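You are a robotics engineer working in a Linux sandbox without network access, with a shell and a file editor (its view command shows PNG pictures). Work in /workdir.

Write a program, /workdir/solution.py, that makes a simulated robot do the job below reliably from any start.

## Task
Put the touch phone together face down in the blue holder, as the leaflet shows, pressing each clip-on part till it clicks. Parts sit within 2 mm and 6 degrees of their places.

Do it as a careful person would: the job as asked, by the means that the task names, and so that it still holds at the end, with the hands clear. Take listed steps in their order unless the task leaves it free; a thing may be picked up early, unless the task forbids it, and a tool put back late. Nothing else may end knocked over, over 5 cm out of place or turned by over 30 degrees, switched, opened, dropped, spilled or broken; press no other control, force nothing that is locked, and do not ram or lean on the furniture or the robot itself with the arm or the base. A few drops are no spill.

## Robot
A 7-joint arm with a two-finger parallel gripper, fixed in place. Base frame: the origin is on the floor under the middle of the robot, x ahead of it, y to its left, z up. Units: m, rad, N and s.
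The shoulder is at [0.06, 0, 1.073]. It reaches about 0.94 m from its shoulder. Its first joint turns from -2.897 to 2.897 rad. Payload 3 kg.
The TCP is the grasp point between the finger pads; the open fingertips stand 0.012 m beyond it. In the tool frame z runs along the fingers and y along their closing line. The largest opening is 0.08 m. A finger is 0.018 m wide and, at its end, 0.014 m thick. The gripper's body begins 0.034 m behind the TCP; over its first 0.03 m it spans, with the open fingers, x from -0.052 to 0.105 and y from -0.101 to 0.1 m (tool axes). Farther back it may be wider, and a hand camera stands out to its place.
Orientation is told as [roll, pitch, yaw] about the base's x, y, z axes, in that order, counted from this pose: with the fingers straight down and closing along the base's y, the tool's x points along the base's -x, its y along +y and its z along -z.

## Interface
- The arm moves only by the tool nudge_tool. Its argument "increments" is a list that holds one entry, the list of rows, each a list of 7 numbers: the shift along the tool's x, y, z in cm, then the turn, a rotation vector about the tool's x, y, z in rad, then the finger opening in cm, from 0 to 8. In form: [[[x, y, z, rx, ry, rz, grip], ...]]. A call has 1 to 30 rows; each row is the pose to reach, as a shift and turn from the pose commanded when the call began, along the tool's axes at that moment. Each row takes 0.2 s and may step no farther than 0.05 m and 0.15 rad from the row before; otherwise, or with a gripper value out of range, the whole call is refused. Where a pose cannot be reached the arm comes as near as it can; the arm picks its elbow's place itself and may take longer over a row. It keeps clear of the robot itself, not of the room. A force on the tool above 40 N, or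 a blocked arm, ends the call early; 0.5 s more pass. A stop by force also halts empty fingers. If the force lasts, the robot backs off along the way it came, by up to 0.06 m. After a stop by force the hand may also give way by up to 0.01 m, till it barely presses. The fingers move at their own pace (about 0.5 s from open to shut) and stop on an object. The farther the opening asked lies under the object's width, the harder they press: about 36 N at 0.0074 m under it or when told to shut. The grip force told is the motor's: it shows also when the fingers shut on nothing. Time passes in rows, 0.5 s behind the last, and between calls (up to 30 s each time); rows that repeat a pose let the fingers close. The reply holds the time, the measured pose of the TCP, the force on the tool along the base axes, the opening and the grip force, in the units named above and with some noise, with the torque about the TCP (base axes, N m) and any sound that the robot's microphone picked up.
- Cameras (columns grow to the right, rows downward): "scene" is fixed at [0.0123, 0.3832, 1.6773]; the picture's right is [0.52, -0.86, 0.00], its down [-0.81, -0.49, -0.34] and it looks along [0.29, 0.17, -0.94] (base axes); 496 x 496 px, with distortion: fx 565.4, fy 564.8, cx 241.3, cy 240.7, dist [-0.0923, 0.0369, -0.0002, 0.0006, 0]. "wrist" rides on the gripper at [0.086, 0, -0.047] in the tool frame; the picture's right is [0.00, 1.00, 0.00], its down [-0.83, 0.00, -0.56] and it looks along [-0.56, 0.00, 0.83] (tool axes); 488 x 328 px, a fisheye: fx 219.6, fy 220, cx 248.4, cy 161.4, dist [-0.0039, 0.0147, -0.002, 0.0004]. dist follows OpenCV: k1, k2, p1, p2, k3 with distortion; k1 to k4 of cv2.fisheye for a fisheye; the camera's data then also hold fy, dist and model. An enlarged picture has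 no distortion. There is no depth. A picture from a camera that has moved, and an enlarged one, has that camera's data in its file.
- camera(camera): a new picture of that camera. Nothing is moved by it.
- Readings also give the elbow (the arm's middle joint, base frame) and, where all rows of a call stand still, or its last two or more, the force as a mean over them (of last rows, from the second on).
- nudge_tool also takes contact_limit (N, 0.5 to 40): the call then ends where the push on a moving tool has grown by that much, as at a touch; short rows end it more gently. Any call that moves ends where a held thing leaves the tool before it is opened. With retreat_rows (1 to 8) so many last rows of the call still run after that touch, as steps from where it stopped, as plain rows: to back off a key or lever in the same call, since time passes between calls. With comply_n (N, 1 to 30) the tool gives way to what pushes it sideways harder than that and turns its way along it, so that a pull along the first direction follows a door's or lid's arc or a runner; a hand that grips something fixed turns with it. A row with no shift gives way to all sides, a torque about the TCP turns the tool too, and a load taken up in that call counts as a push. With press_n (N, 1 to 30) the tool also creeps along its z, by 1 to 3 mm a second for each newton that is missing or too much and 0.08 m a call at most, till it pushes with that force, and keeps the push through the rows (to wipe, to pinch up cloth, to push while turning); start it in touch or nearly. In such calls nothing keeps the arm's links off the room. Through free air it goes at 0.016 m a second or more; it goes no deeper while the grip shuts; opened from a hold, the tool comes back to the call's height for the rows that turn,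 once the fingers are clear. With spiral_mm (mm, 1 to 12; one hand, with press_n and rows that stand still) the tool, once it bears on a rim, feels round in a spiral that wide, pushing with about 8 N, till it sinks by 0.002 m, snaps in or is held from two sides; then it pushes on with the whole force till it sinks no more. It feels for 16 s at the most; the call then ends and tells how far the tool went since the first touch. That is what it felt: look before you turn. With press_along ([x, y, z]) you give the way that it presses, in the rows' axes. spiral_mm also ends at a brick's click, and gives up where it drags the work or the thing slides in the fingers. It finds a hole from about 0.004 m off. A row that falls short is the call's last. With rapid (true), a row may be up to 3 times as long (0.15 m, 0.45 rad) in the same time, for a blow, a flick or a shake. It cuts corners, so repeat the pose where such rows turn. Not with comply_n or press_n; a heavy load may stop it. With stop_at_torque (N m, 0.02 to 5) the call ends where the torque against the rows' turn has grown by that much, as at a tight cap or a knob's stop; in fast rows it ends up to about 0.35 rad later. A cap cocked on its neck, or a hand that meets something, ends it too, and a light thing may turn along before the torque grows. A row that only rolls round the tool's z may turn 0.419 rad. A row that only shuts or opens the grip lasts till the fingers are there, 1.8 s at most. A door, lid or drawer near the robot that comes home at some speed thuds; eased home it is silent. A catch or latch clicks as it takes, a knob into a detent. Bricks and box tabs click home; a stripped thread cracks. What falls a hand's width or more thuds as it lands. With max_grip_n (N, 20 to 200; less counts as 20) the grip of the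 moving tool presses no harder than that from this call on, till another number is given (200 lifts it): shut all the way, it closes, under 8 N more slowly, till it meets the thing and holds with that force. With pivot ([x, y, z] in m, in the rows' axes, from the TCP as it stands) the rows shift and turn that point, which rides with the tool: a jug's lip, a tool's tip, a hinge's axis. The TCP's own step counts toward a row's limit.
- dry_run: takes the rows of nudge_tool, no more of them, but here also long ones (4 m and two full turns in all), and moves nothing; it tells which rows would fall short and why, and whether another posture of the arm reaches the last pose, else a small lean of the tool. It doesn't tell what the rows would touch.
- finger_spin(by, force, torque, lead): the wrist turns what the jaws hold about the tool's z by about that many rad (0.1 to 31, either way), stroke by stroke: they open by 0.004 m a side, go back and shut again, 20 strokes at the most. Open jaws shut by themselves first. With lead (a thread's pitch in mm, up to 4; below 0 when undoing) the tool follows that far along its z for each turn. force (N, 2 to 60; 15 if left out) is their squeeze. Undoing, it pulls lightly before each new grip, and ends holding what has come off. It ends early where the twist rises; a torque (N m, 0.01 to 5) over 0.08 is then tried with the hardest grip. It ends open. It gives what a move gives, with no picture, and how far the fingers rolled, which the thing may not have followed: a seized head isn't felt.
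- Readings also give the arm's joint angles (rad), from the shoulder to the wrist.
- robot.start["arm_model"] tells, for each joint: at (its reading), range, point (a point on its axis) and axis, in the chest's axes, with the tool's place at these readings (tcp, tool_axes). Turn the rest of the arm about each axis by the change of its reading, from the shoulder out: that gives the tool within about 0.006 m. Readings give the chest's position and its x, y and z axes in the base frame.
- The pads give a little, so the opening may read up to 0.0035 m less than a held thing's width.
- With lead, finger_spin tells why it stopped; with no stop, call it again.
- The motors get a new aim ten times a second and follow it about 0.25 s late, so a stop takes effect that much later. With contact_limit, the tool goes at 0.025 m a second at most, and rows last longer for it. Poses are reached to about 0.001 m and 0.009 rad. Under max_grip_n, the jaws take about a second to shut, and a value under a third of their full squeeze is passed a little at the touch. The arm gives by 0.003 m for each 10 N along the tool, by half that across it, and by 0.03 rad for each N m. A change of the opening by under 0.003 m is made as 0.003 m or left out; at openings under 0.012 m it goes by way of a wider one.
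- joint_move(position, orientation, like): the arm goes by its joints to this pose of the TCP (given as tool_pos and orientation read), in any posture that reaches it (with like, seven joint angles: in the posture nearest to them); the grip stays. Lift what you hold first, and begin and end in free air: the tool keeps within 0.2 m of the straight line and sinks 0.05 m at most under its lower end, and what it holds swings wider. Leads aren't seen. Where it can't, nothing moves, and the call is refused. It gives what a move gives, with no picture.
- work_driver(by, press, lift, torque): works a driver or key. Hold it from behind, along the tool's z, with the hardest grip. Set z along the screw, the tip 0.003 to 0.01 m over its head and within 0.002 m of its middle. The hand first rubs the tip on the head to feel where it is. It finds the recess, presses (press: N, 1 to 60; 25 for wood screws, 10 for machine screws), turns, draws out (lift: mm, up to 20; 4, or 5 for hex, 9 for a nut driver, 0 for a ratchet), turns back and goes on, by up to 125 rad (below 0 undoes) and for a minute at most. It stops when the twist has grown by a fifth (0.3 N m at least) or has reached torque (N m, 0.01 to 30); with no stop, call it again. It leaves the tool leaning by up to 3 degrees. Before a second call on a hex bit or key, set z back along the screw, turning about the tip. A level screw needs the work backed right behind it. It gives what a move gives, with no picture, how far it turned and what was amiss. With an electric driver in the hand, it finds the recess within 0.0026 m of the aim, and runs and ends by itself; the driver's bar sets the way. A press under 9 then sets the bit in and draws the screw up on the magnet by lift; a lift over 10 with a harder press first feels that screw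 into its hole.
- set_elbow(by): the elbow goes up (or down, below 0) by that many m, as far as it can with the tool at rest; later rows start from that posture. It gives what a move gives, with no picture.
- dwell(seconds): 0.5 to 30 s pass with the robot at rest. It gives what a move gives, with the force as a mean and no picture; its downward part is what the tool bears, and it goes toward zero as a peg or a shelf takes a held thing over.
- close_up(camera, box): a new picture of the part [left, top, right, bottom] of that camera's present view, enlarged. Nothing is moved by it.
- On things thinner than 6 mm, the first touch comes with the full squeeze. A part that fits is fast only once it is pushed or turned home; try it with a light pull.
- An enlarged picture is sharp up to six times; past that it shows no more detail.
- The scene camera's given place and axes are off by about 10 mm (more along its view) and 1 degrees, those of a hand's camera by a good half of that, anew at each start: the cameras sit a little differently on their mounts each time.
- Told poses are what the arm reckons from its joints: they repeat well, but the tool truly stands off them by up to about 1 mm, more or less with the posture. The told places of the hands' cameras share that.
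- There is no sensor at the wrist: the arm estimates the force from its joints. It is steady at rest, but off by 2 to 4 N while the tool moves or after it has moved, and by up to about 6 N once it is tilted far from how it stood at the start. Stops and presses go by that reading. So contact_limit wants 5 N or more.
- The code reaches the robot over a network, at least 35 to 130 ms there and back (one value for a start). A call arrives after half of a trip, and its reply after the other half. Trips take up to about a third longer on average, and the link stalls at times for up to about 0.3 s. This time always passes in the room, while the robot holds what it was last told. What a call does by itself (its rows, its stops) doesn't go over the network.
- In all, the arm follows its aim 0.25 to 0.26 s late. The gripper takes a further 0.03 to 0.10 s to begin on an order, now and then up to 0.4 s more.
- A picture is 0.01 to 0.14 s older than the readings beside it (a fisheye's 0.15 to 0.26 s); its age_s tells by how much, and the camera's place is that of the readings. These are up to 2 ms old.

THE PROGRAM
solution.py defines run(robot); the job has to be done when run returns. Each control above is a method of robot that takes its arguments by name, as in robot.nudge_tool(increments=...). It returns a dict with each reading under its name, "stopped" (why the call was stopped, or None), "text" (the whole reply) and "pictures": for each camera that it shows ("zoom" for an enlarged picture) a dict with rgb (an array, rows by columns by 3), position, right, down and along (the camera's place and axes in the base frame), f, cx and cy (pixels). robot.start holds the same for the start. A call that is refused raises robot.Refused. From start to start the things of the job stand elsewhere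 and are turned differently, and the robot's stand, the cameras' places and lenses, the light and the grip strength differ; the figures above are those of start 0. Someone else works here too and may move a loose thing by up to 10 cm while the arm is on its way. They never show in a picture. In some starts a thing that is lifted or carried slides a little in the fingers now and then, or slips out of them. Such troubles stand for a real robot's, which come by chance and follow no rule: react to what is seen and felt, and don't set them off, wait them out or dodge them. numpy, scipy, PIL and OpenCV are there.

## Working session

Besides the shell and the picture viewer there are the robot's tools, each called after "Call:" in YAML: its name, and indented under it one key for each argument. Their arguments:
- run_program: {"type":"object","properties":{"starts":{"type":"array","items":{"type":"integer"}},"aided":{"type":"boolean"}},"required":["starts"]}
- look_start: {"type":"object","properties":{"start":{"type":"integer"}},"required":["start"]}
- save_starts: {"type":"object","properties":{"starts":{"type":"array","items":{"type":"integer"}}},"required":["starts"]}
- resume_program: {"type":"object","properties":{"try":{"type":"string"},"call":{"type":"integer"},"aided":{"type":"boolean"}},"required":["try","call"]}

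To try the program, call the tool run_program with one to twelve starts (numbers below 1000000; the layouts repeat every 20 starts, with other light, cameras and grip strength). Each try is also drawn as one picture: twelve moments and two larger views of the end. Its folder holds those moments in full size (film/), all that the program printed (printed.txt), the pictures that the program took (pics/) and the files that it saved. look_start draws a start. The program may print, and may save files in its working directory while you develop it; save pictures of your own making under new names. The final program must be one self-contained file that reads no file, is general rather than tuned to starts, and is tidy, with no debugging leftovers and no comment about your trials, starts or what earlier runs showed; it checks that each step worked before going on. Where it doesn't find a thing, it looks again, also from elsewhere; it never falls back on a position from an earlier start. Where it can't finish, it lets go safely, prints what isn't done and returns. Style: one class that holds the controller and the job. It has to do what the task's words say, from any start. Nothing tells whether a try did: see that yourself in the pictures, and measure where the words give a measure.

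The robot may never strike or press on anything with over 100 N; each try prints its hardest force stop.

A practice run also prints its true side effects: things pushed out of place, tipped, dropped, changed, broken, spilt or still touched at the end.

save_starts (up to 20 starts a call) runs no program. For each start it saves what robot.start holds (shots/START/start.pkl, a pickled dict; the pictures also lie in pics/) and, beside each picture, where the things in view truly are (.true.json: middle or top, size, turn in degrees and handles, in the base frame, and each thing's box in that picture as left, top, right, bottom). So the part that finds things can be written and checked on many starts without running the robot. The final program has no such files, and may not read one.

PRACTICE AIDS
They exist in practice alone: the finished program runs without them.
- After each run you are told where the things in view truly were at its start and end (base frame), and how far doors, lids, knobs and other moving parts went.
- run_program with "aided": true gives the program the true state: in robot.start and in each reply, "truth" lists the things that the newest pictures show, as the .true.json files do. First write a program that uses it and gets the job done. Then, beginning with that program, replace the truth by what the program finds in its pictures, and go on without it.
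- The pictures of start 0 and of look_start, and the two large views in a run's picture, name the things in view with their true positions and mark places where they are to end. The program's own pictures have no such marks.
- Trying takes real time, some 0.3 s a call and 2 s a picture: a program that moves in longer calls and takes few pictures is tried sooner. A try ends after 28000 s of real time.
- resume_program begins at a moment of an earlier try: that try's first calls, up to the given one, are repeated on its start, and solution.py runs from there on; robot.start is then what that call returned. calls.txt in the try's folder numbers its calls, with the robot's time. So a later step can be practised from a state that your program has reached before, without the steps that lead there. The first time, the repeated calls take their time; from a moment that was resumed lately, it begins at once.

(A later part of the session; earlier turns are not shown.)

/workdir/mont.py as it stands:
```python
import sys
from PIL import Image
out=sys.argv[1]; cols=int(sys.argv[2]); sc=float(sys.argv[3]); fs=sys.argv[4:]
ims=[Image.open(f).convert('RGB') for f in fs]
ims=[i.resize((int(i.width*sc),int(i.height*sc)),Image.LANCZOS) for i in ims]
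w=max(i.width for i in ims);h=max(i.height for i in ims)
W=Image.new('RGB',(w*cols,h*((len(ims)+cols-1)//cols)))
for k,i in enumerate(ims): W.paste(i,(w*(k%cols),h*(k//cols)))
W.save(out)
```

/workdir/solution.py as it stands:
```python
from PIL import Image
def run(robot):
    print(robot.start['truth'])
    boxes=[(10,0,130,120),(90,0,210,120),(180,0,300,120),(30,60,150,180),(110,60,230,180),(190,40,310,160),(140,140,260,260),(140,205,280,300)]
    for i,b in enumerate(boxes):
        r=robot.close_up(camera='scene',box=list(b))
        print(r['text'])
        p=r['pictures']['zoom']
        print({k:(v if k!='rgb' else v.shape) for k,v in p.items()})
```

View /tmp/m.png

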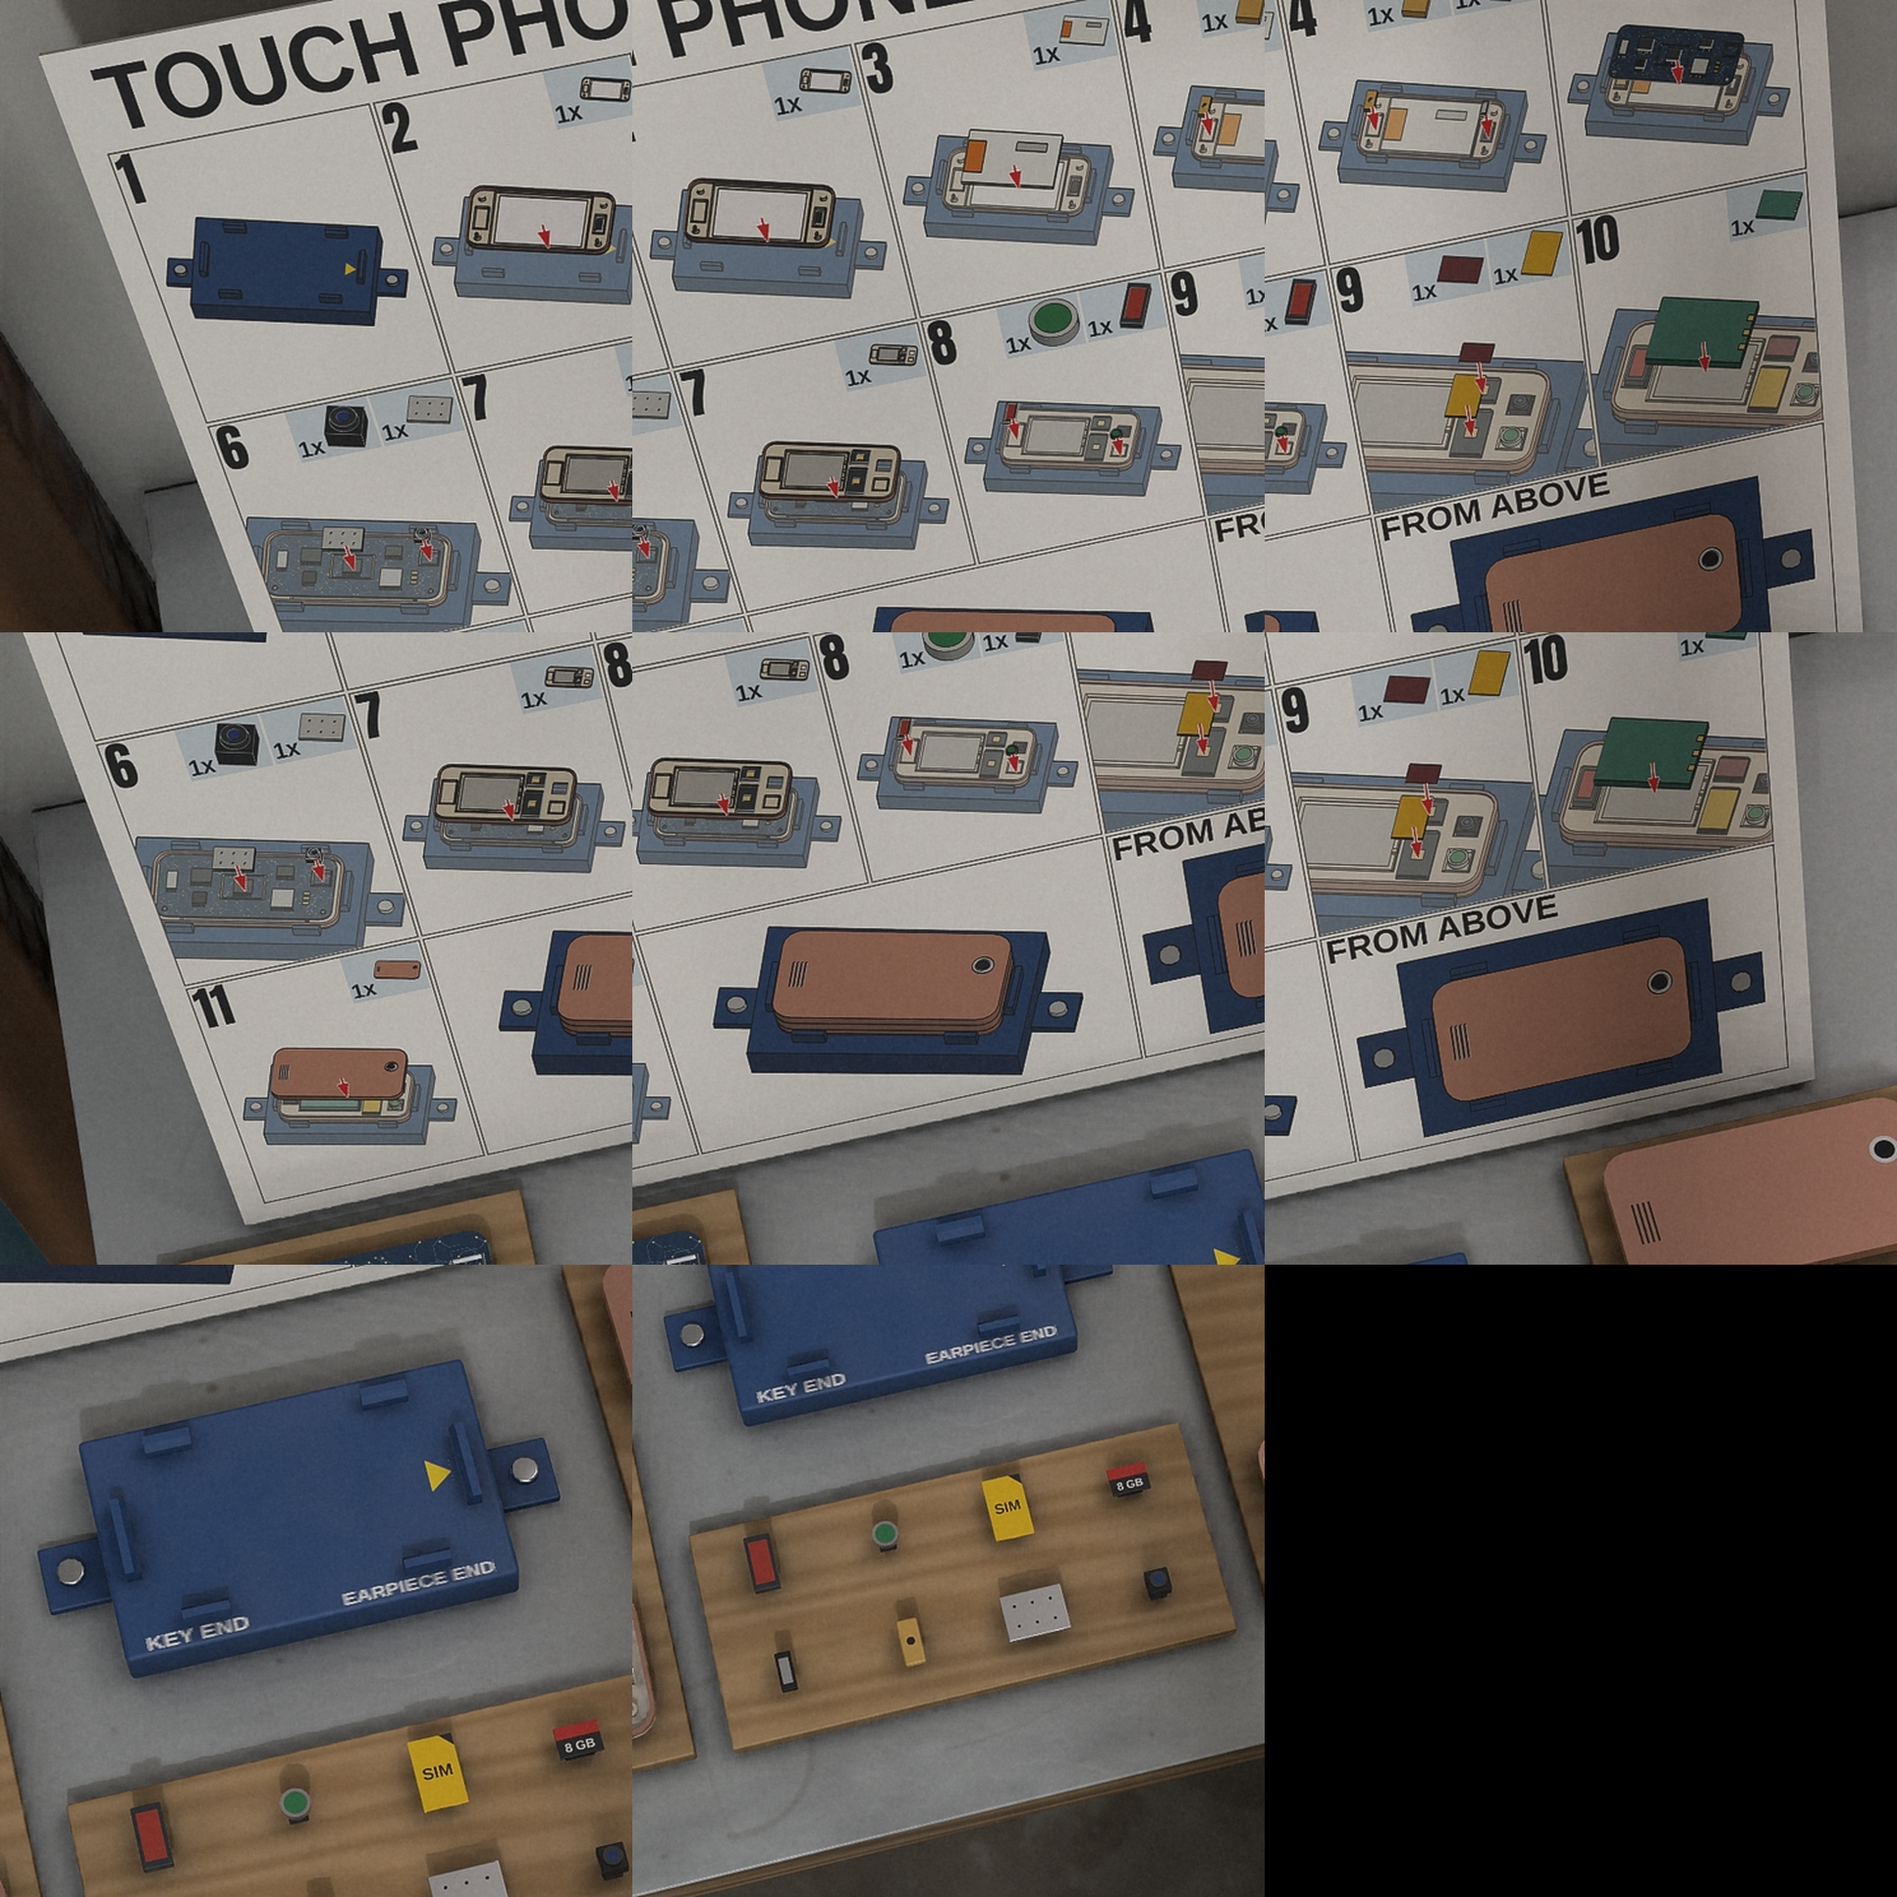

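View /workdir/runs/002_start0/film.png

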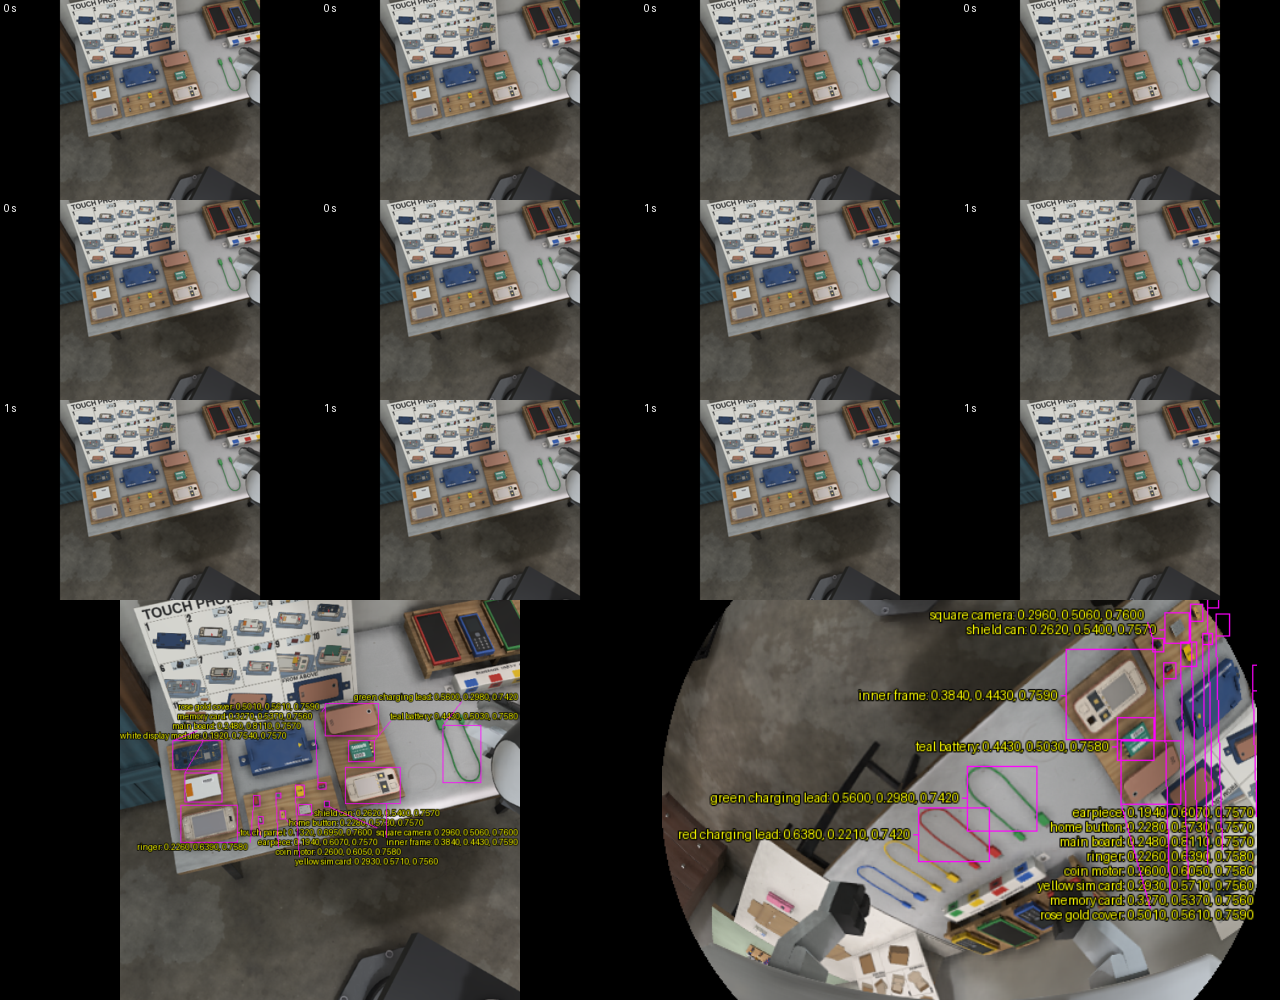

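```bash
cd /workdir; cat runs/002_start0/calls.txt; cat > kin.py <<'E'
import numpy as np, pickle, json
from scipy.spatial.transform import Rotation as Rot
from scipy.optimize import least_squares
R0=np.diag([-1.,1,-1])
class Arm:
    def __init__(s,start):
        m=start['arm_model']; s.at=np.array(m['at']); s.rng=np.array(m['range']); s.c=np.array(start['chest position'])
        s.pt=np.array(m['point']); s.ax=np.array(m['axis']); s.ax/=np.linalg.norm(s.ax,axis=1)[:,None]
        s.tcp=np.array(m['tcp']); s.axes=np.array(m['tool_axes']).T
    def fk(s,q):
        R=np.eye(3); t=np.zeros(3); pts=[]
        for i in range(7):
            pts.append(R@s.pt[i]+t+s.c)
            Ri=Rot.from_rotvec(s.ax[i]*(q[i]-s.at[i])).as_matrix()
            t=t+R@(s.pt[i]-Ri@s.pt[i]); R=R@Ri
        return R@s.tcp+t+s.c,R@s.axes,np.array(pts)
    def ik(s,p,R,q0):
        def f(q):
            pp,RR,_=s.fk(q)
            return np.r_[pp-p,0.3*Rot.from_matrix(RR@R.T).as_rotvec(),1e-4*(q-q0)]
        r=least_squares(f,np.clip(q0,s.rng[:,0]+1e-3,s.rng[:,1]-1e-3),bounds=(s.rng[:,0],s.rng[:,1]))
        return r.x,np.linalg.norm(r.fun[:6])
E
python3 -c "
from kin import *
for i in range(20):
    t=json.load(open(f'shots/{i}/pics/000_scene.true.json'))['things']
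    d={x['name']:x for x in t}
    o=np.array(d['touch panel']['centre'][:2]); a=np.radians(d['touch panel']['yaw']); M=np.array([[np.cos(a),np.sin(a)],[-np.sin(a),np.cos(a)]])
    print(i,'robot in table frame',np.round(M@(np.array([.06,0])-o),3),' '.join('%s %.3f'%(n.split()[-1],np.hypot(d[n]['centre'][0]-.06,d[n]['centre'][1])) for n in ['touch panel','white display module','main board','ringer','inner frame','teal battery','rose gold cover']))
    print('     ',' '.join('%s %s %d'%(n.split()[-1],np.round(M@(np.array(d[n]['centre'][:2])-o)*1000).astype(int),d[n]['yaw']-d['touch panel']['yaw']) for n in ['white display module','main board','earpiece','ringer','square camera','inner frame','rose gold cover']))
"
```

```text
1 0.2 s close_up
2 0.2 s close_up
3 0.3 s close_up
4 0.3 s close_up
5 0.4 s close_up
6 0.5 s close_up
7 0.5 s close_up
8 0.6 s close_up
0 robot in table frame [ 0.441 -0.542] panel 0.699 module 0.765 board 0.833 ringer 0.660 frame 0.549 battery 0.632 cover 0.714
      module [ 1 84] 0 board [  0 164] 0 earpiece [106 -18] 0 ringer [106  27] 0 camera [250 -18] 0 frame [356   0] 0 cover [356 166] 0
1 robot in table frame [ 0.348 -0.525] panel 0.630 module 0.701 board 0.772 ringer 0.587 frame 0.508 battery 0.592 cover 0.674
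      module [ 0 84] 0 board [  0 164] 0 earpiece [114 -31] 1 ringer [114  13] 1 camera [258 -29] 1 frame [386 -18] 1 cover [385 148] 1
2 robot in table frame [ 0.341 -0.593] panel 0.684 module 0.757 board 0.830 ringer 0.662 frame 0.582 battery 0.666 cover 0.748
      module [ 1 84] 0 board [  0 164] 0 earpiece [129 -11] 3 ringer [127  34] 3 camera [274  -2] 3 frame [392 -13] -7 cover [414 152] -7
3 robot in table frame [ 0.54  -0.492] panel 0.731 module 0.790 board 0.850 ringer 0.677 frame 0.526 battery 0.605 cover 0.684
      module [ 0 85] 0 board [  0 164] 0 earpiece [105 -18] 0 ringer [106  27] 0 camera [250 -18] 0 frame [356   1] 0 cover [356 166] 0
4 robot in table frame [ 0.39  -0.543] panel 0.669 module 0.738 board 0.808 ringer 0.636 frame 0.543 battery 0.627 cover 0.709
      module [ 0 83] 0 board [  0 164] 0 earpiece [106 -18] 0 ringer [106  25] 0 camera [250 -18] 0 frame [356  -1] 0 cover [356 165] 0
5 robot in table frame [ 0.54  -0.492] panel 0.731 module 0.790 board 0.850 ringer 0.677 frame 0.514 battery 0.594 cover 0.674
      module [ 0 85] 0 board [  0 164] 0 earpiece [105 -18] 0 ringer [106  27] 0 camera [250 -18] 0 frame [366  -9] 2 cover [359 157] 2
6 robot in table frame [ 0.39  -0.543] panel 0.669 module 0.738 board 0.808 ringer 0.605 frame 0.516 battery 0.600 cover 0.682
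      module [ 0 83] 0 board [  0 164] 0 earpiece [133 -41] 6 ringer [129   3] 6 camera [276 -25] 6 frame [393 -27] 1 cover [391 139] 1
7 robot in table frame [ 0.544 -0.467] panel 0.717 module 0.774 board 0.832 ringer 0.685 frame 0.503 battery 0.585 cover 0.666
      module [ 0 83] 0 board [  1 163] 0 earpiece [120  30] -6 ringer [124  74] -6 camera [262  16] -6 frame [392  13] 3 cover [383 179] 3
8 robot in table frame [ 0.441 -0.542] panel 0.699 module 0.765 board 0.833 ringer 0.660 frame 0.527 battery 0.610 cover 0.693
      module [ 1 84] 0 board [  0 164] 0 earpiece [115  -9] -4 ringer [119  34] -4 camera [259 -21] -4 frame [399 -17] -1 cover [401 149] -1
9 robot in table frame [ 0.49  -0.542] panel 0.731 module 0.796 board 0.860 ringer 0.653 frame 0.553 battery 0.636 cover 0.717
      module [-1 84] 0 board [  0 164] 0 earpiece [128 -43] 1 ringer [127   1] 1 camera [272 -40] 1 frame [382   0] 0 cover [381 166] 0
10 robot in table frame [ 0.49  -0.493] panel 0.695 module 0.756 board 0.819 ringer 0.636 frame 0.493 battery 0.575 cover 0.655
      module [ 0 83] 0 board [ -1 163] 0 earpiece [130 -11] -3 ringer [132  33] -3 camera [274 -19] -3 frame [388 -11] -4 cover [399 156] -4
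11 robot in table frame [ 0.44  -0.593] panel 0.738 module 0.807 board 0.875 ringer 0.675 frame 0.583 battery 0.666 cover 0.746
      module [-1 84] 0 board [  0 164] 0 earpiece [118 -43] 0 ringer [118   1] 0 camera [262 -43] 0 frame [383 -13] -5 cover [399 153] -5
12 robot in table frame [ 0.49  -0.542] panel 0.731 module 0.796 board 0.860 ringer 0.686 frame 0.559 battery 0.641 cover 0.721
      module [-1 84] 0 board [  0 164] 0 earpiece [105 -18] 0 ringer [105  26] 0 camera [250 -18] 0 frame [356   1] 0 cover [356 166] 0
13 robot in table frame [ 0.49  -0.493] panel 0.695 module 0.756 board 0.819 ringer 0.651 frame 0.488 battery 0.571 cover 0.652
      module [ 0 83] 0 board [ -1 163] 0 earpiece [117  -5] 2 ringer [116  40] 2 camera [261  -1] 2 frame [383 -17] 2 cover [377 149] 2
14 robot in table frame [ 0.44  -0.593] panel 0.738 module 0.807 board 0.875 ringer 0.688 frame 0.585 battery 0.669 cover 0.749
      module [-1 84] 0 board [  0 164] 0 earpiece [115 -30] 0 ringer [115  14] 0 camera [260 -29] 0 frame [375 -11] -4 cover [388 155] -4
15 robot in table frame [ 0.34  -0.493] panel 0.599 module 0.669 board 0.740 ringer 0.542 frame 0.491 battery 0.574 cover 0.655
      module [ 0 83] 0 board [  0 164] 0 earpiece [125 -42] 4 ringer [122   3] 4 camera [269 -31] 4 frame [404  -6] 4 cover [392 160] 4
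16 robot in table frame [ 0.39  -0.492] panel 0.628 module 0.697 board 0.764 ringer 0.592 frame 0.472 battery 0.556 cover 0.638
      module [ 0 85] 0 board [  0 164] 0 earpiece [105 -18] 0 ringer [106  27] 0 camera [250 -18] 0 frame [370 -21] 1 cover [367 145] 1
17 robot in table frame [ 0.498 -0.525] panel 0.724 module 0.787 board 0.850 ringer 0.676 frame 0.522 battery 0.604 cover 0.685
      module [ 0 84] 0 board [  0 164] 0 earpiece [106 -18] 0 ringer [106  26] 0 camera [250 -18] 0 frame [370 -19] 2 cover [365 147] 2
18 robot in table frame [ 0.44  -0.593] panel 0.738 module 0.807 board 0.875 ringer 0.703 frame 0.583 battery 0.667 cover 0.749
      module [-1 84] 0 board [  0 164] 0 earpiece [105 -18] 0 ringer [105  26] 0 camera [250 -18] 0 frame [370 -13] 2 cover [365 153] 2
19 robot in table frame [ 0.391 -0.624] panel 0.737 module 0.809 board 0.880 ringer 0.727 frame 0.618 battery 0.702 cover 0.783
      module [ 0 83] 0 board [  0 164] 0 earpiece [107   1] 0 ringer [107  45] 0 camera [250   0] 0 frame [370  -6] -3 cover [379 158] -3
```

```bash
cd /workdir; cat > camlib.py <<'E'
import numpy as np, cv2, json
from PIL import Image
def load(path):
    d=json.load(open(path.replace('.png','.json'))); d['rgb']=np.array(Image.open(path).convert('RGB')); return d
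def axes(p): return np.array([p['right'],p['down'],p['along']],float).T
def rays(p,px):
    px=np.asarray(px,float).reshape(-1,1,2)
    K=np.array([[p['f'],0,p['cx']],[0,p.get('fy',p['f']),p['cy']],[0,0,1]])
    m=p.get('model')
    if m=='fisheye': n=cv2.fisheye.undistortPoints(px,K,np.array(p['dist'],float))
    else: n=cv2.undistortPoints(px,K,np.array(p.get('dist',np.zeros(5)),float))
    n=np.c_[n.reshape(-1,2),np.ones(len(px))]
    d=n@axes(p).T
    return d/np.linalg.norm(d,axis=1)[:,None]
def onplane(p,px,z):
    d=rays(p,px); o=np.array(p['position']); return o+d*((z-o[2])/d[:,2])[:,None]
def tri(obs):
    A=np.zeros((3,3));b=np.zeros(3)
    for o,d in obs:
        M=np.eye(3)-np.outer(d,d);A+=M;b+=M@o
    return np.linalg.solve(A,b)
E
python3 -c "
from camlib import *
def tf(i):
    t=json.load(open(f'shots/{i}/pics/000_scene.true.json'))['things']
    d={x['name']:x for x in t}
    o=np.array(d['touch panel']['centre'][:2]+[0]); a=np.radians(d['touch panel']['yaw']); M=np.array([[np.cos(a),np.sin(a),0],[-np.sin(a),np.cos(a),0],[0,0,1]])
    return o,M
def ob(i,px):
    p=load(f'shots/{i}/pics/000_scene.png');o,M=tf(i)
    return M@(np.array(p['position'])-o),M@rays(p,[px])[0]
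print('BL',tri([ob(15,(47,330)),ob(0,(76,172)),ob(14,(82,199))]))
print('BR',tri([ob(15,(157,205)),ob(0,(295,125)),ob(14,(246,119))]))
print('TR',tri([ob(15,(92,83)),ob(12,(457,53)),ob(14,(218,0))]))
p=load('shots/0/pics/000_scene.png');o,M=tf(0)
print('holder',(onplane(p,[(197,188)],0.757)-o)@M.T)
"
cat > devlib.py <<'E'
import numpy as np, time
from scipy.spatial.transform import Rotation as Rot
R0=np.diag([-1.,1,-1])
def Rz(a): return Rot.from_euler('z',a).as_matrix()
class Dev:
    def __init__(s,robot):
        s.r=robot; s.last=robot.start; s.grip=s.last['grip_width']*100; s.grip=min(s.grip,8)
    def pose(s,r=None):
        r=r or s.last
        return np.array(r['tool_pos']),Rot.from_euler('xyz',r['orientation']).as_matrix()@R0
    def go(s,p,R,grip=None,step=0.035,rstep=0.12,hold=1,**kw):
        if grip is not None: s.grip=grip
        while True:
            p0,Rc=s.pose()
            d=Rc.T@(np.array(p)-p0); w=Rot.from_matrix(Rc.T@R).as_rotvec()
            n=max(1,int(np.ceil(max(np.linalg.norm(d)/step,np.linalg.norm(w)/rstep))))
            rows=[list(np.r_[d*100*k/n,w*k/n,s.grip]) for k in range(1,n+1)]
            rows+= [rows[-1]]*hold
            s.last=s.r.nudge_tool(increments=[[[float(x) for x in r] for r in rows[:30]]],**kw)
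            if len(rows)<=30 or s.last['stopped']: return s.last
    def zoom(s,P,half):
        import cv2
        pic=s.last['pictures']['wrist'] if 'wrist' in s.last.get('pictures',{}) else s.r.camera(camera='wrist')['pictures']['wrist']
        A=np.array([pic['right'],pic['down'],pic['along']]); c=A@(np.array(P)-pic['position'])
        K=np.array([[pic['f'],0,pic['cx']],[0,pic['fy'],pic['cy']],[0,0,1]])
        px=cv2.fisheye.distortPoints((c[:2]/c[2]).reshape(1,1,2),K,np.array(pic['dist'],float)).ravel()
        h=half/np.linalg.norm(c)*pic['f']
        box=[int(max(0,px[0]-h)),int(max(0,px[1]-h*.67)),int(min(488,px[0]+h)),int(min(328,px[1]+h*.67))]
        r=s.r.close_up(camera='wrist',box=box); print(box,r['text'],r['pictures']['zoom']['rgb'].shape)
        return r
E
cat > job.py <<'E'
def run(robot):
    D=Dev(robot)
    T={t['name']:t for t in robot.start['truth']}
    a=np.radians(T['touch panel']['yaw']); U=Rz(a); o=np.array(T['touch panel']['centre'])
    # camera on the +u side of the hand
    R=Rz(a+np.pi)@R0
    R=Rz(a)@R0
    p=np.array(T['shield can']['centre'])+[0,0,0.2]
    t=time.time(); r=D.go(p,R); print(time.time()-t); print(r['text']); print(r.keys(), r['pictures'].keys())
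    print(r['truth'])
    for n in ['touch panel','white display module','inner frame','teal battery','earpiece','coin motor','shield can','memory card']:
        c=np.array(T[n]['centre'])
        r=D.go(c+[0,0,0.09],R); print(n,r['text'])
        t=time.time();D.zoom(c,0.07 if T[n]['size'][0]>0.04 else 0.035); print(time.time()-t)
E
cat devlib.py job.py > solution.py
```

```text
BL [-0.04023308  0.22279518  0.78679954]
BR [0.36906993 0.23126169 0.77021743]
TR [0.37144599 0.34974648 1.03046584]
holder [[0.1613593  0.13182616 0.757     ]]
```

Call:
run_program:
  starts: [16]
  aided: true

```text
start 16: the program ran to its end; ended at 19 s after 25 calls; force stops 0; side effects: none; picture: runs/003_start16/film.png
truly, at the start (base frame, m): touch panel middle [0.132, 0.624, 0.76], turned -45.0 degrees; white display module middle [0.192, 0.684, 0.757], turned -45.0 degrees; earpiece middle [0.194, 0.537, 0.757], turned -45.0 degrees; home button middle [0.228, 0.503, 0.757], turned -45.0 degrees; main board middle [0.248, 0.74, 0.757], turned -45.0 degrees; ringer middle [0.226, 0.568, 0.758], turned -45.0 degrees; coin motor middle [0.26, 0.534, 0.758], turned -45.0 degrees; shield can middle [0.262, 0.469, 0.757], turned -45.0 degrees; square camera middle [0.296, 0.435, 0.76], turned -45.0 degrees; inner frame middle [0.379, 0.348, 0.759], turned -44.0 degrees; yellow sim card middle [0.293, 0.5, 0.756], turned -45.0 degrees; memory card middle [0.327, 0.466, 0.756], turned -45.0 degrees; teal battery middle [0.437, 0.408, 0.758], turned -44.0 degrees; rose gold cover middle [0.494, 0.467, 0.759], turned -44.0 degrees; frame rest middle [0.437, 0.408, 0.75], turned -44.0 degrees; green charging lead middle [0.56, 0.228, 0.742]
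truly, at the end (base frame, m): touch panel middle [0.132, 0.624, 0.76], turned -45.0 degrees; white display module middle [0.192, 0.684, 0.757], turned -45.0 degrees; earpiece middle [0.194, 0.537, 0.757], turned -45.0 degrees; home button middle [0.228, 0.503, 0.757], turned -45.0 degrees; main board middle [0.248, 0.74, 0.757], turned -45.0 degrees; ringer middle [0.226, 0.568, 0.758], turned -45.0 degrees; coin motor middle [0.26, 0.534, 0.758], turned -45.0 degrees; shield can middle [0.262, 0.469, 0.757], turned -45.0 degrees; square camera middle [0.296, 0.435, 0.76], turned -45.0 degrees; inner frame middle [0.379, 0.348, 0.759], turned -44.0 degrees; yellow sim card middle [0.293, 0.5, 0.756], turned -45.0 degrees; memory card middle [0.327, 0.466, 0.756], turned -45.0 degrees; teal battery middle [0.437, 0.408, 0.758], turned -44.0 degrees; rose gold cover middle [0.494, 0.467, 0.759], turned -44.0 degrees; small parts rest middle [0.261, 0.501, 0.748], turned -45.0 degrees; frame rest middle [0.437, 0.408, 0.75], turned -44.0 degrees
 1.372]
elbow: [0.146, 0.1831, 1.33]
joints allow a turn about the tool's z of: [1.047, -5.934]
chest position: [-0.0, -0.0002, 1.0728]
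chest axes: [[1.0, 0.0, 0.0001], [0.0, 1.0, 0.0001], [-0.0001, -0.0001, 1.0]]
[152, 88, 343, 216] 2.29 times; it has an f, cx and cy of its own (488, 488, 3)
0.8739449977874756
earpiece clock: 14.2
tool_pos: [0.1939, 0.5358, 0.8471]
orientation: [-0.002, -0.004, -0.783]
ft_force: [1.6, -1.4, 2.3]
ft_torque: [0.54, 0.06, -0.01]
grip_width: 0.08
grip_force: 0.1
joint angles: [1.768, 0.412, -0.426, 2.204, 0.302, 0.581, 1.901]
elbow: [0.055, 0.1981, 1.3321]
joints allow a turn about the tool's z of: [0.349, -6.283]
chest position: [-0.0, -0.0002, 1.0728]
chest axes: [[1.0, 0.0001, 0.0], [-0.0001, 1.0, 0.0], [0.0, 0.0, 1.0]]
[202, 118, 297, 182] 4.99 times; it has an f, cx and cy of its own (488, 488, 3)
0.8085324764251709
coin motor clock: 15.8
tool_pos: [0.2599, 0.5343, 0.848]
orientation: [0.0, 0.005, -0.782]
ft_force: [0.0, 0.6, 0.2]
ft_torque: [0.08, 0.12, 0.08]
grip_width: 0.08
grip_force: 0.1
joint angles: [1.642, 0.45, -0.422, 2.14, 0.326, 0.609, 1.77]
elbow: [0.0788, 0.2071, 1.3249]
joints allow a turn about the tool's z of: [0.698, -6.283]
chest position: [-0.0, -0.0002, 1.0728]
chest axes: [[1.0, -0.0001, 0.0], [0.0001, 1.0, 0.0], [0.0, 0.0, 1.0]]
[200, 120, 295, 184] 5.00 times; it has an f, cx and cy of its own (488, 488, 3)
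0.7461402416229248
shield can clock: 17.3
tool_pos: [0.2614, 0.4683, 0.8466]
orientation: [0.004, 0.006, -0.789]
ft_force: [0.3, 1.3, 0.0]
ft_torque: [0.07, 0.12, 0.25]
grip_width: 0.08
grip_force: 0.1
joint angles: [1.644, 0.318, -0.452, 2.361, 0.293, 0.506, 1.745]
elbow: [0.0829, 0.1721, 1.3499]
joints allow a turn about the tool's z of: [0.698, -6.283]
chest position: [-0.0, -0.0002, 1.0728]
chest axes: [[1.0, 0.0, 0.0], [0.0, 1.0, 0.0], [0.0, 0.0, 1.0]]
[201, 120, 297, 184] 4.94 times; it has an f, cx and cy of its own (488, 488, 3)
0.8358840942382812
memory card clock: 18.8
tool_pos: [0.3277, 0.4669, 0.8468]
orientation: [-0.002, -0.005, -0.782]
ft_force: [0.0, 1.0, 0.3]
ft_torque: [-0.09, 0.05, -0.1]
grip_width: 0.08
grip_force: 0.1
joint angles: [1.56, 0.393, -0.489, 2.255, 0.333, 0.564, 1.6]
elbow: [0.1009, 0.188, 1.3372]
joints allow a turn about the tool's z of: [0.873, -6.109]
chest position: [-0.0, -0.0002, 1.0728]
chest axes: [[1.0, -0.0001, 0.0], [0.0001, 1.0, 0.0], [0.0, 0.0, 1.0]]
[200, 119, 294, 183] 5.05 times; it has an f, cx and cy of its own (488, 488, 3)
0.798072099685669
```

```bash
cd /workdir; head -c 5000 runs/003_start16/printed.txt; cat runs/003_start16/calls.txt | head; ls runs/003_start16/pics/*.png; python3 mont.py /tmp/m.png 4 1 runs/003_start16/pics/*zoom.png;  python3 mont.py /tmp/m2.png 3 1 runs/003_start16/pics/*wrist.png
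```

```text
0.9763484001159668
clock: 2.2
tool_pos: [0.2621, 0.4693, 0.9574]
orientation: [0.0, 0.002, -0.785]
ft_force: [1.1, -0.4, 1.1]
ft_torque: [0.31, -0.07, -0.05]
grip_width: 0.08
grip_force: 0.1
joint angles: [0.883, 0.051, 0.281, 2.328, -0.019, 0.764, 1.962]
elbow: [0.1029, 0.0878, 1.3848]
joints allow a turn about the tool's z of: [0.0, -5.585]
chest position: [-0.0, -0.0002, 1.0728]
chest axes: [[1.0, 0.0001, 0.0], [-0.0001, 1.0, 0.0], [0.0, 0.0, 1.0]]
dict_keys(['stopped', 'text', 'clock', 'tool_pos', 'orientation', 'ft_force', 'ft_torque', 'grip_width', 'grip_force', 'joint angles', 'elbow', "joints allow a turn about the tool's z of", 'chest position', 'chest axes', 'truth', 'pictures']) dict_keys([])
[{'name': 'touch panel', 'centre': [0.132, 0.624, 0.76], 'size': [0.112, 0.058, 0.008], 'yaw': -45.0, 'tilt': 0, 'foot_top_z': [0.756, 0.764]}, {'name': 'white display module', 'centre': [0.192, 0.684, 0.757], 'size': [0.073, 0.05, 0.003], 'yaw': -45.0, 'tilt': 0, 'foot_top_z': [0.756, 0.759]}, {'name': 'earpiece', 'centre': [0.194, 0.537, 0.757], 'size': [0.006, 0.015, 0.003], 'yaw': -45.0, 'tilt': 0, 'foot_top_z': [0.756, 0.759]}, {'name': 'home button', 'centre': [0.228, 0.503, 0.757], 'size': [0.008, 0.018, 0.003], 'yaw': -45.0, 'tilt': 0, 'foot_top_z': [0.756, 0.759]}, {'name': 'main board', 'centre': [0.248, 0.74, 0.757], 'size': [0.104, 0.05, 0.003], 'yaw': -45.0, 'tilt': 0, 'foot_top_z': [0.756, 0.759]}, {'name': 'ringer', 'centre': [0.226, 0.568, 0.758], 'size': [0.01, 0.022, 0.004], 'yaw': -45.0, 'tilt': 0, 'foot_top_z': [0.756, 0.76]}, {'name': 'coin motor', 'centre': [0.26, 0.534, 0.758], 'size': [0.01, 0.01, 0.003], 'yaw': -45.0, 'tilt': 0, 'foot_top_z': [0.756, 0.759]}, {'name': 'shield can', 'centre': [0.262, 0.469, 0.757], 'size': [0.024, 0.018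, 0.002], 'yaw': -45.0, 'tilt': 0, 'foot_top_z': [0.756, 0.758]}, {'name': 'square camera', 'centre': [0.296, 0.435, 0.76], 'size': [0.009, 0.009, 0.007], 'yaw': -45.0, 'tilt': 0, 'foot_top_z': [0.756, 0.763]}, {'name': 'inner frame', 'centre': [0.379, 0.348, 0.759], 'size': [0.112, 0.058, 0.007], 'yaw': -44.0, 'tilt': 0, 'foot_top_z': [0.756, 0.763]}, {'name': 'yellow sim card', 'centre': [0.293, 0.5, 0.756], 'size': [0.015, 0.025, 0.001], 'yaw': -45.0, 'tilt': 0, 'foot_top_z': [0.756, 0.757]}, {'name': 'memory card', 'centre': [0.327, 0.466, 0.756], 'size': [0.015, 0.011, 0.001], 'yaw': -45.0, 'tilt': 0, 'foot_top_z': [0.756, 0.757]}, {'name': 'teal battery', 'centre': [0.437, 0.408, 0.758], 'size': [0.049, 0.038, 0.005], 'yaw': -44.0, 'tilt': 0, 'foot_top_z': [0.756, 0.761]}, {'name': 'rose gold cover', 'centre': [0.494, 0.467, 0.759], 'size': [0.112, 0.058, 0.005], 'yaw': -44.0, 'tilt': 0, 'foot_top_z': [0.756, 0.761]}, {'name': 'small parts rest', 'centre': [0.261, 0.501, 0.748], 'size': [0.196, 0.088, 0.016], 'yaw': -45.0, 'tilt': 0, 'foot_top_z': [0.74, 0.756]}, {'name': 'frame rest', 'centre': [0.437, 0.408, 0.75], 'size': [0.132, 0.244, 0.02], 'yaw': -44.0, 'tilt': 0, 'foot_top_z': [0.74, 0.76]}]
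touch panel clock: 4.6
tool_pos: [0.1318, 0.6236, 0.8497]
orientation: [0.002, -0.004, -0.783]
ft_force: [-0.2, -0.2, -1.0]
ft_torque: [0.38, 0.02, 0.03]
grip_width: 0.08
grip_force: 0.1
joint angles: [1.765, 0.567, -0.323, 1.911, 0.26, 0.703, 2.073]
elbow: [0.04, 0.2359, 1.2981]
joints allow a turn about the tool's z of: [0.175, -6.283]
chest position: [-0.0, -0.0002, 1.0728]
chest axes: [[1.0, 0.0001, 0.0], [-0.0001, 1.0, 0.0], [0.0, 0.0, 1.0]]
[153, 88, 343, 215] 2.31 times; it has an f, cx and cy of its own (488, 488, 3)
1.059919834136963
white display module clock: 6.3
tool_pos: [0.1929, 0.6839, 0.8461]
orientation: [0.0, 0.003, -0.784]
ft_force: [-0.2, 1.0, 1.8]
ft_torque: [-0.07, -0.14, 0.15]
grip_width: 0.08
grip_force: 0.1
joint angles: [1.676, 0.764, -0.356, 1.587, 0.332, 0.85, 1.974]
elbow: [0.0599, 0.276, 1.2481]
joints allow a turn about the tool's z of: [0.349, -6.283]
chest position: [-0.0, -0.0002, 1.0728]
chest axes: [[1.0, -0.0001, 0.0], [0.0001, 1.0, 0.0], [0.0, 0.0, 1.0]]
[151, 88, 343, 216] 2.28 times; it has an f, cx and cy of its own (488, 488, 3)
0.8999416828155518
inner frame clock: 9.7
tool_pos: [0.3776, 0.3472, 0.8498]
orientation: [0.002, 0.0, -0.789]
ft_force: [1.1, 0.1, 1.4]
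ft_torque: [0.31, 0.1, 0.07]
grip_width: 0.08
grip_force: 0.1
joint angles: [1.421, 0.232, -0.553, 2.494, 0.274, 0.463, 1.422]
elbow: [0.124, 0.133, 1.3639]
joints allow a turn about the tool's z of: [1.222, -5.411]
chest position: [-0.0, -0.0002, 1.0728]
chest axes: [[1.0, -0.0001, 0.0], [0.0001, 1.0, 0.0], [0.0, 0.0, 1.0]]
[155, 88, 345, 215] 2.31 times; it has an f, cx and cy of its own (488, 488, 3)
0.8357431888580322
teal battery clock: 11.5
tool_pos: [0.4369, 0.4084, 0.848]
orientation: [-0.001, -0.002, -0.789]
ft_force: [0.4, 0.6, 1.4]
ft_torque: [0.23, -0.05, -0.06]
grip_width: 0.08
grip_force: 0.1
joint angles: [1.325, 0.431, -0.483, 2.189, 0.353, 0.595, 1.372]
elbow: [0.146, 0.1831, 1.33]
joints allow a turn about the tool's z of: [1.047, -5.1 2.2 s nudge_tool
2 4.6 s nudge_tool
3 4.8 s camera
4 4.9 s close_up
5 6.3 s nudge_tool
6 6.5 s camera
7 6.6 s close_up
8 9.7 s nudge_tool
9 9.8 s camera
10 9.9 s close_up
runs/003_start16/pics/000_scene.png
runs/003_start16/pics/000_wrist.png
runs/003_start16/pics/003_wrist.png
runs/003_start16/pics/004_zoom.png
runs/003_start16/pics/007_wrist.png
runs/003_start16/pics/008_zoom.png
runs/003_start16/pics/010_wrist.png
runs/003_start16/pics/011_zoom.png
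runs/003_start16/pics/014_wrist.png
runs/003_start16/pics/015_zoom.png
runs/003_start16/pics/017_wrist.png
runs/003_start16/pics/018_zoom.png
runs/003_start16/pics/020_wrist.png
runs/003_start16/pics/021_zoom.png
runs/003_start16/pics/024_wrist.png
runs/003_start16/pics/025_zoom.png
runs/003_start16/pics/027_wrist.png
runs/003_start16/pics/028_zoom.png
```

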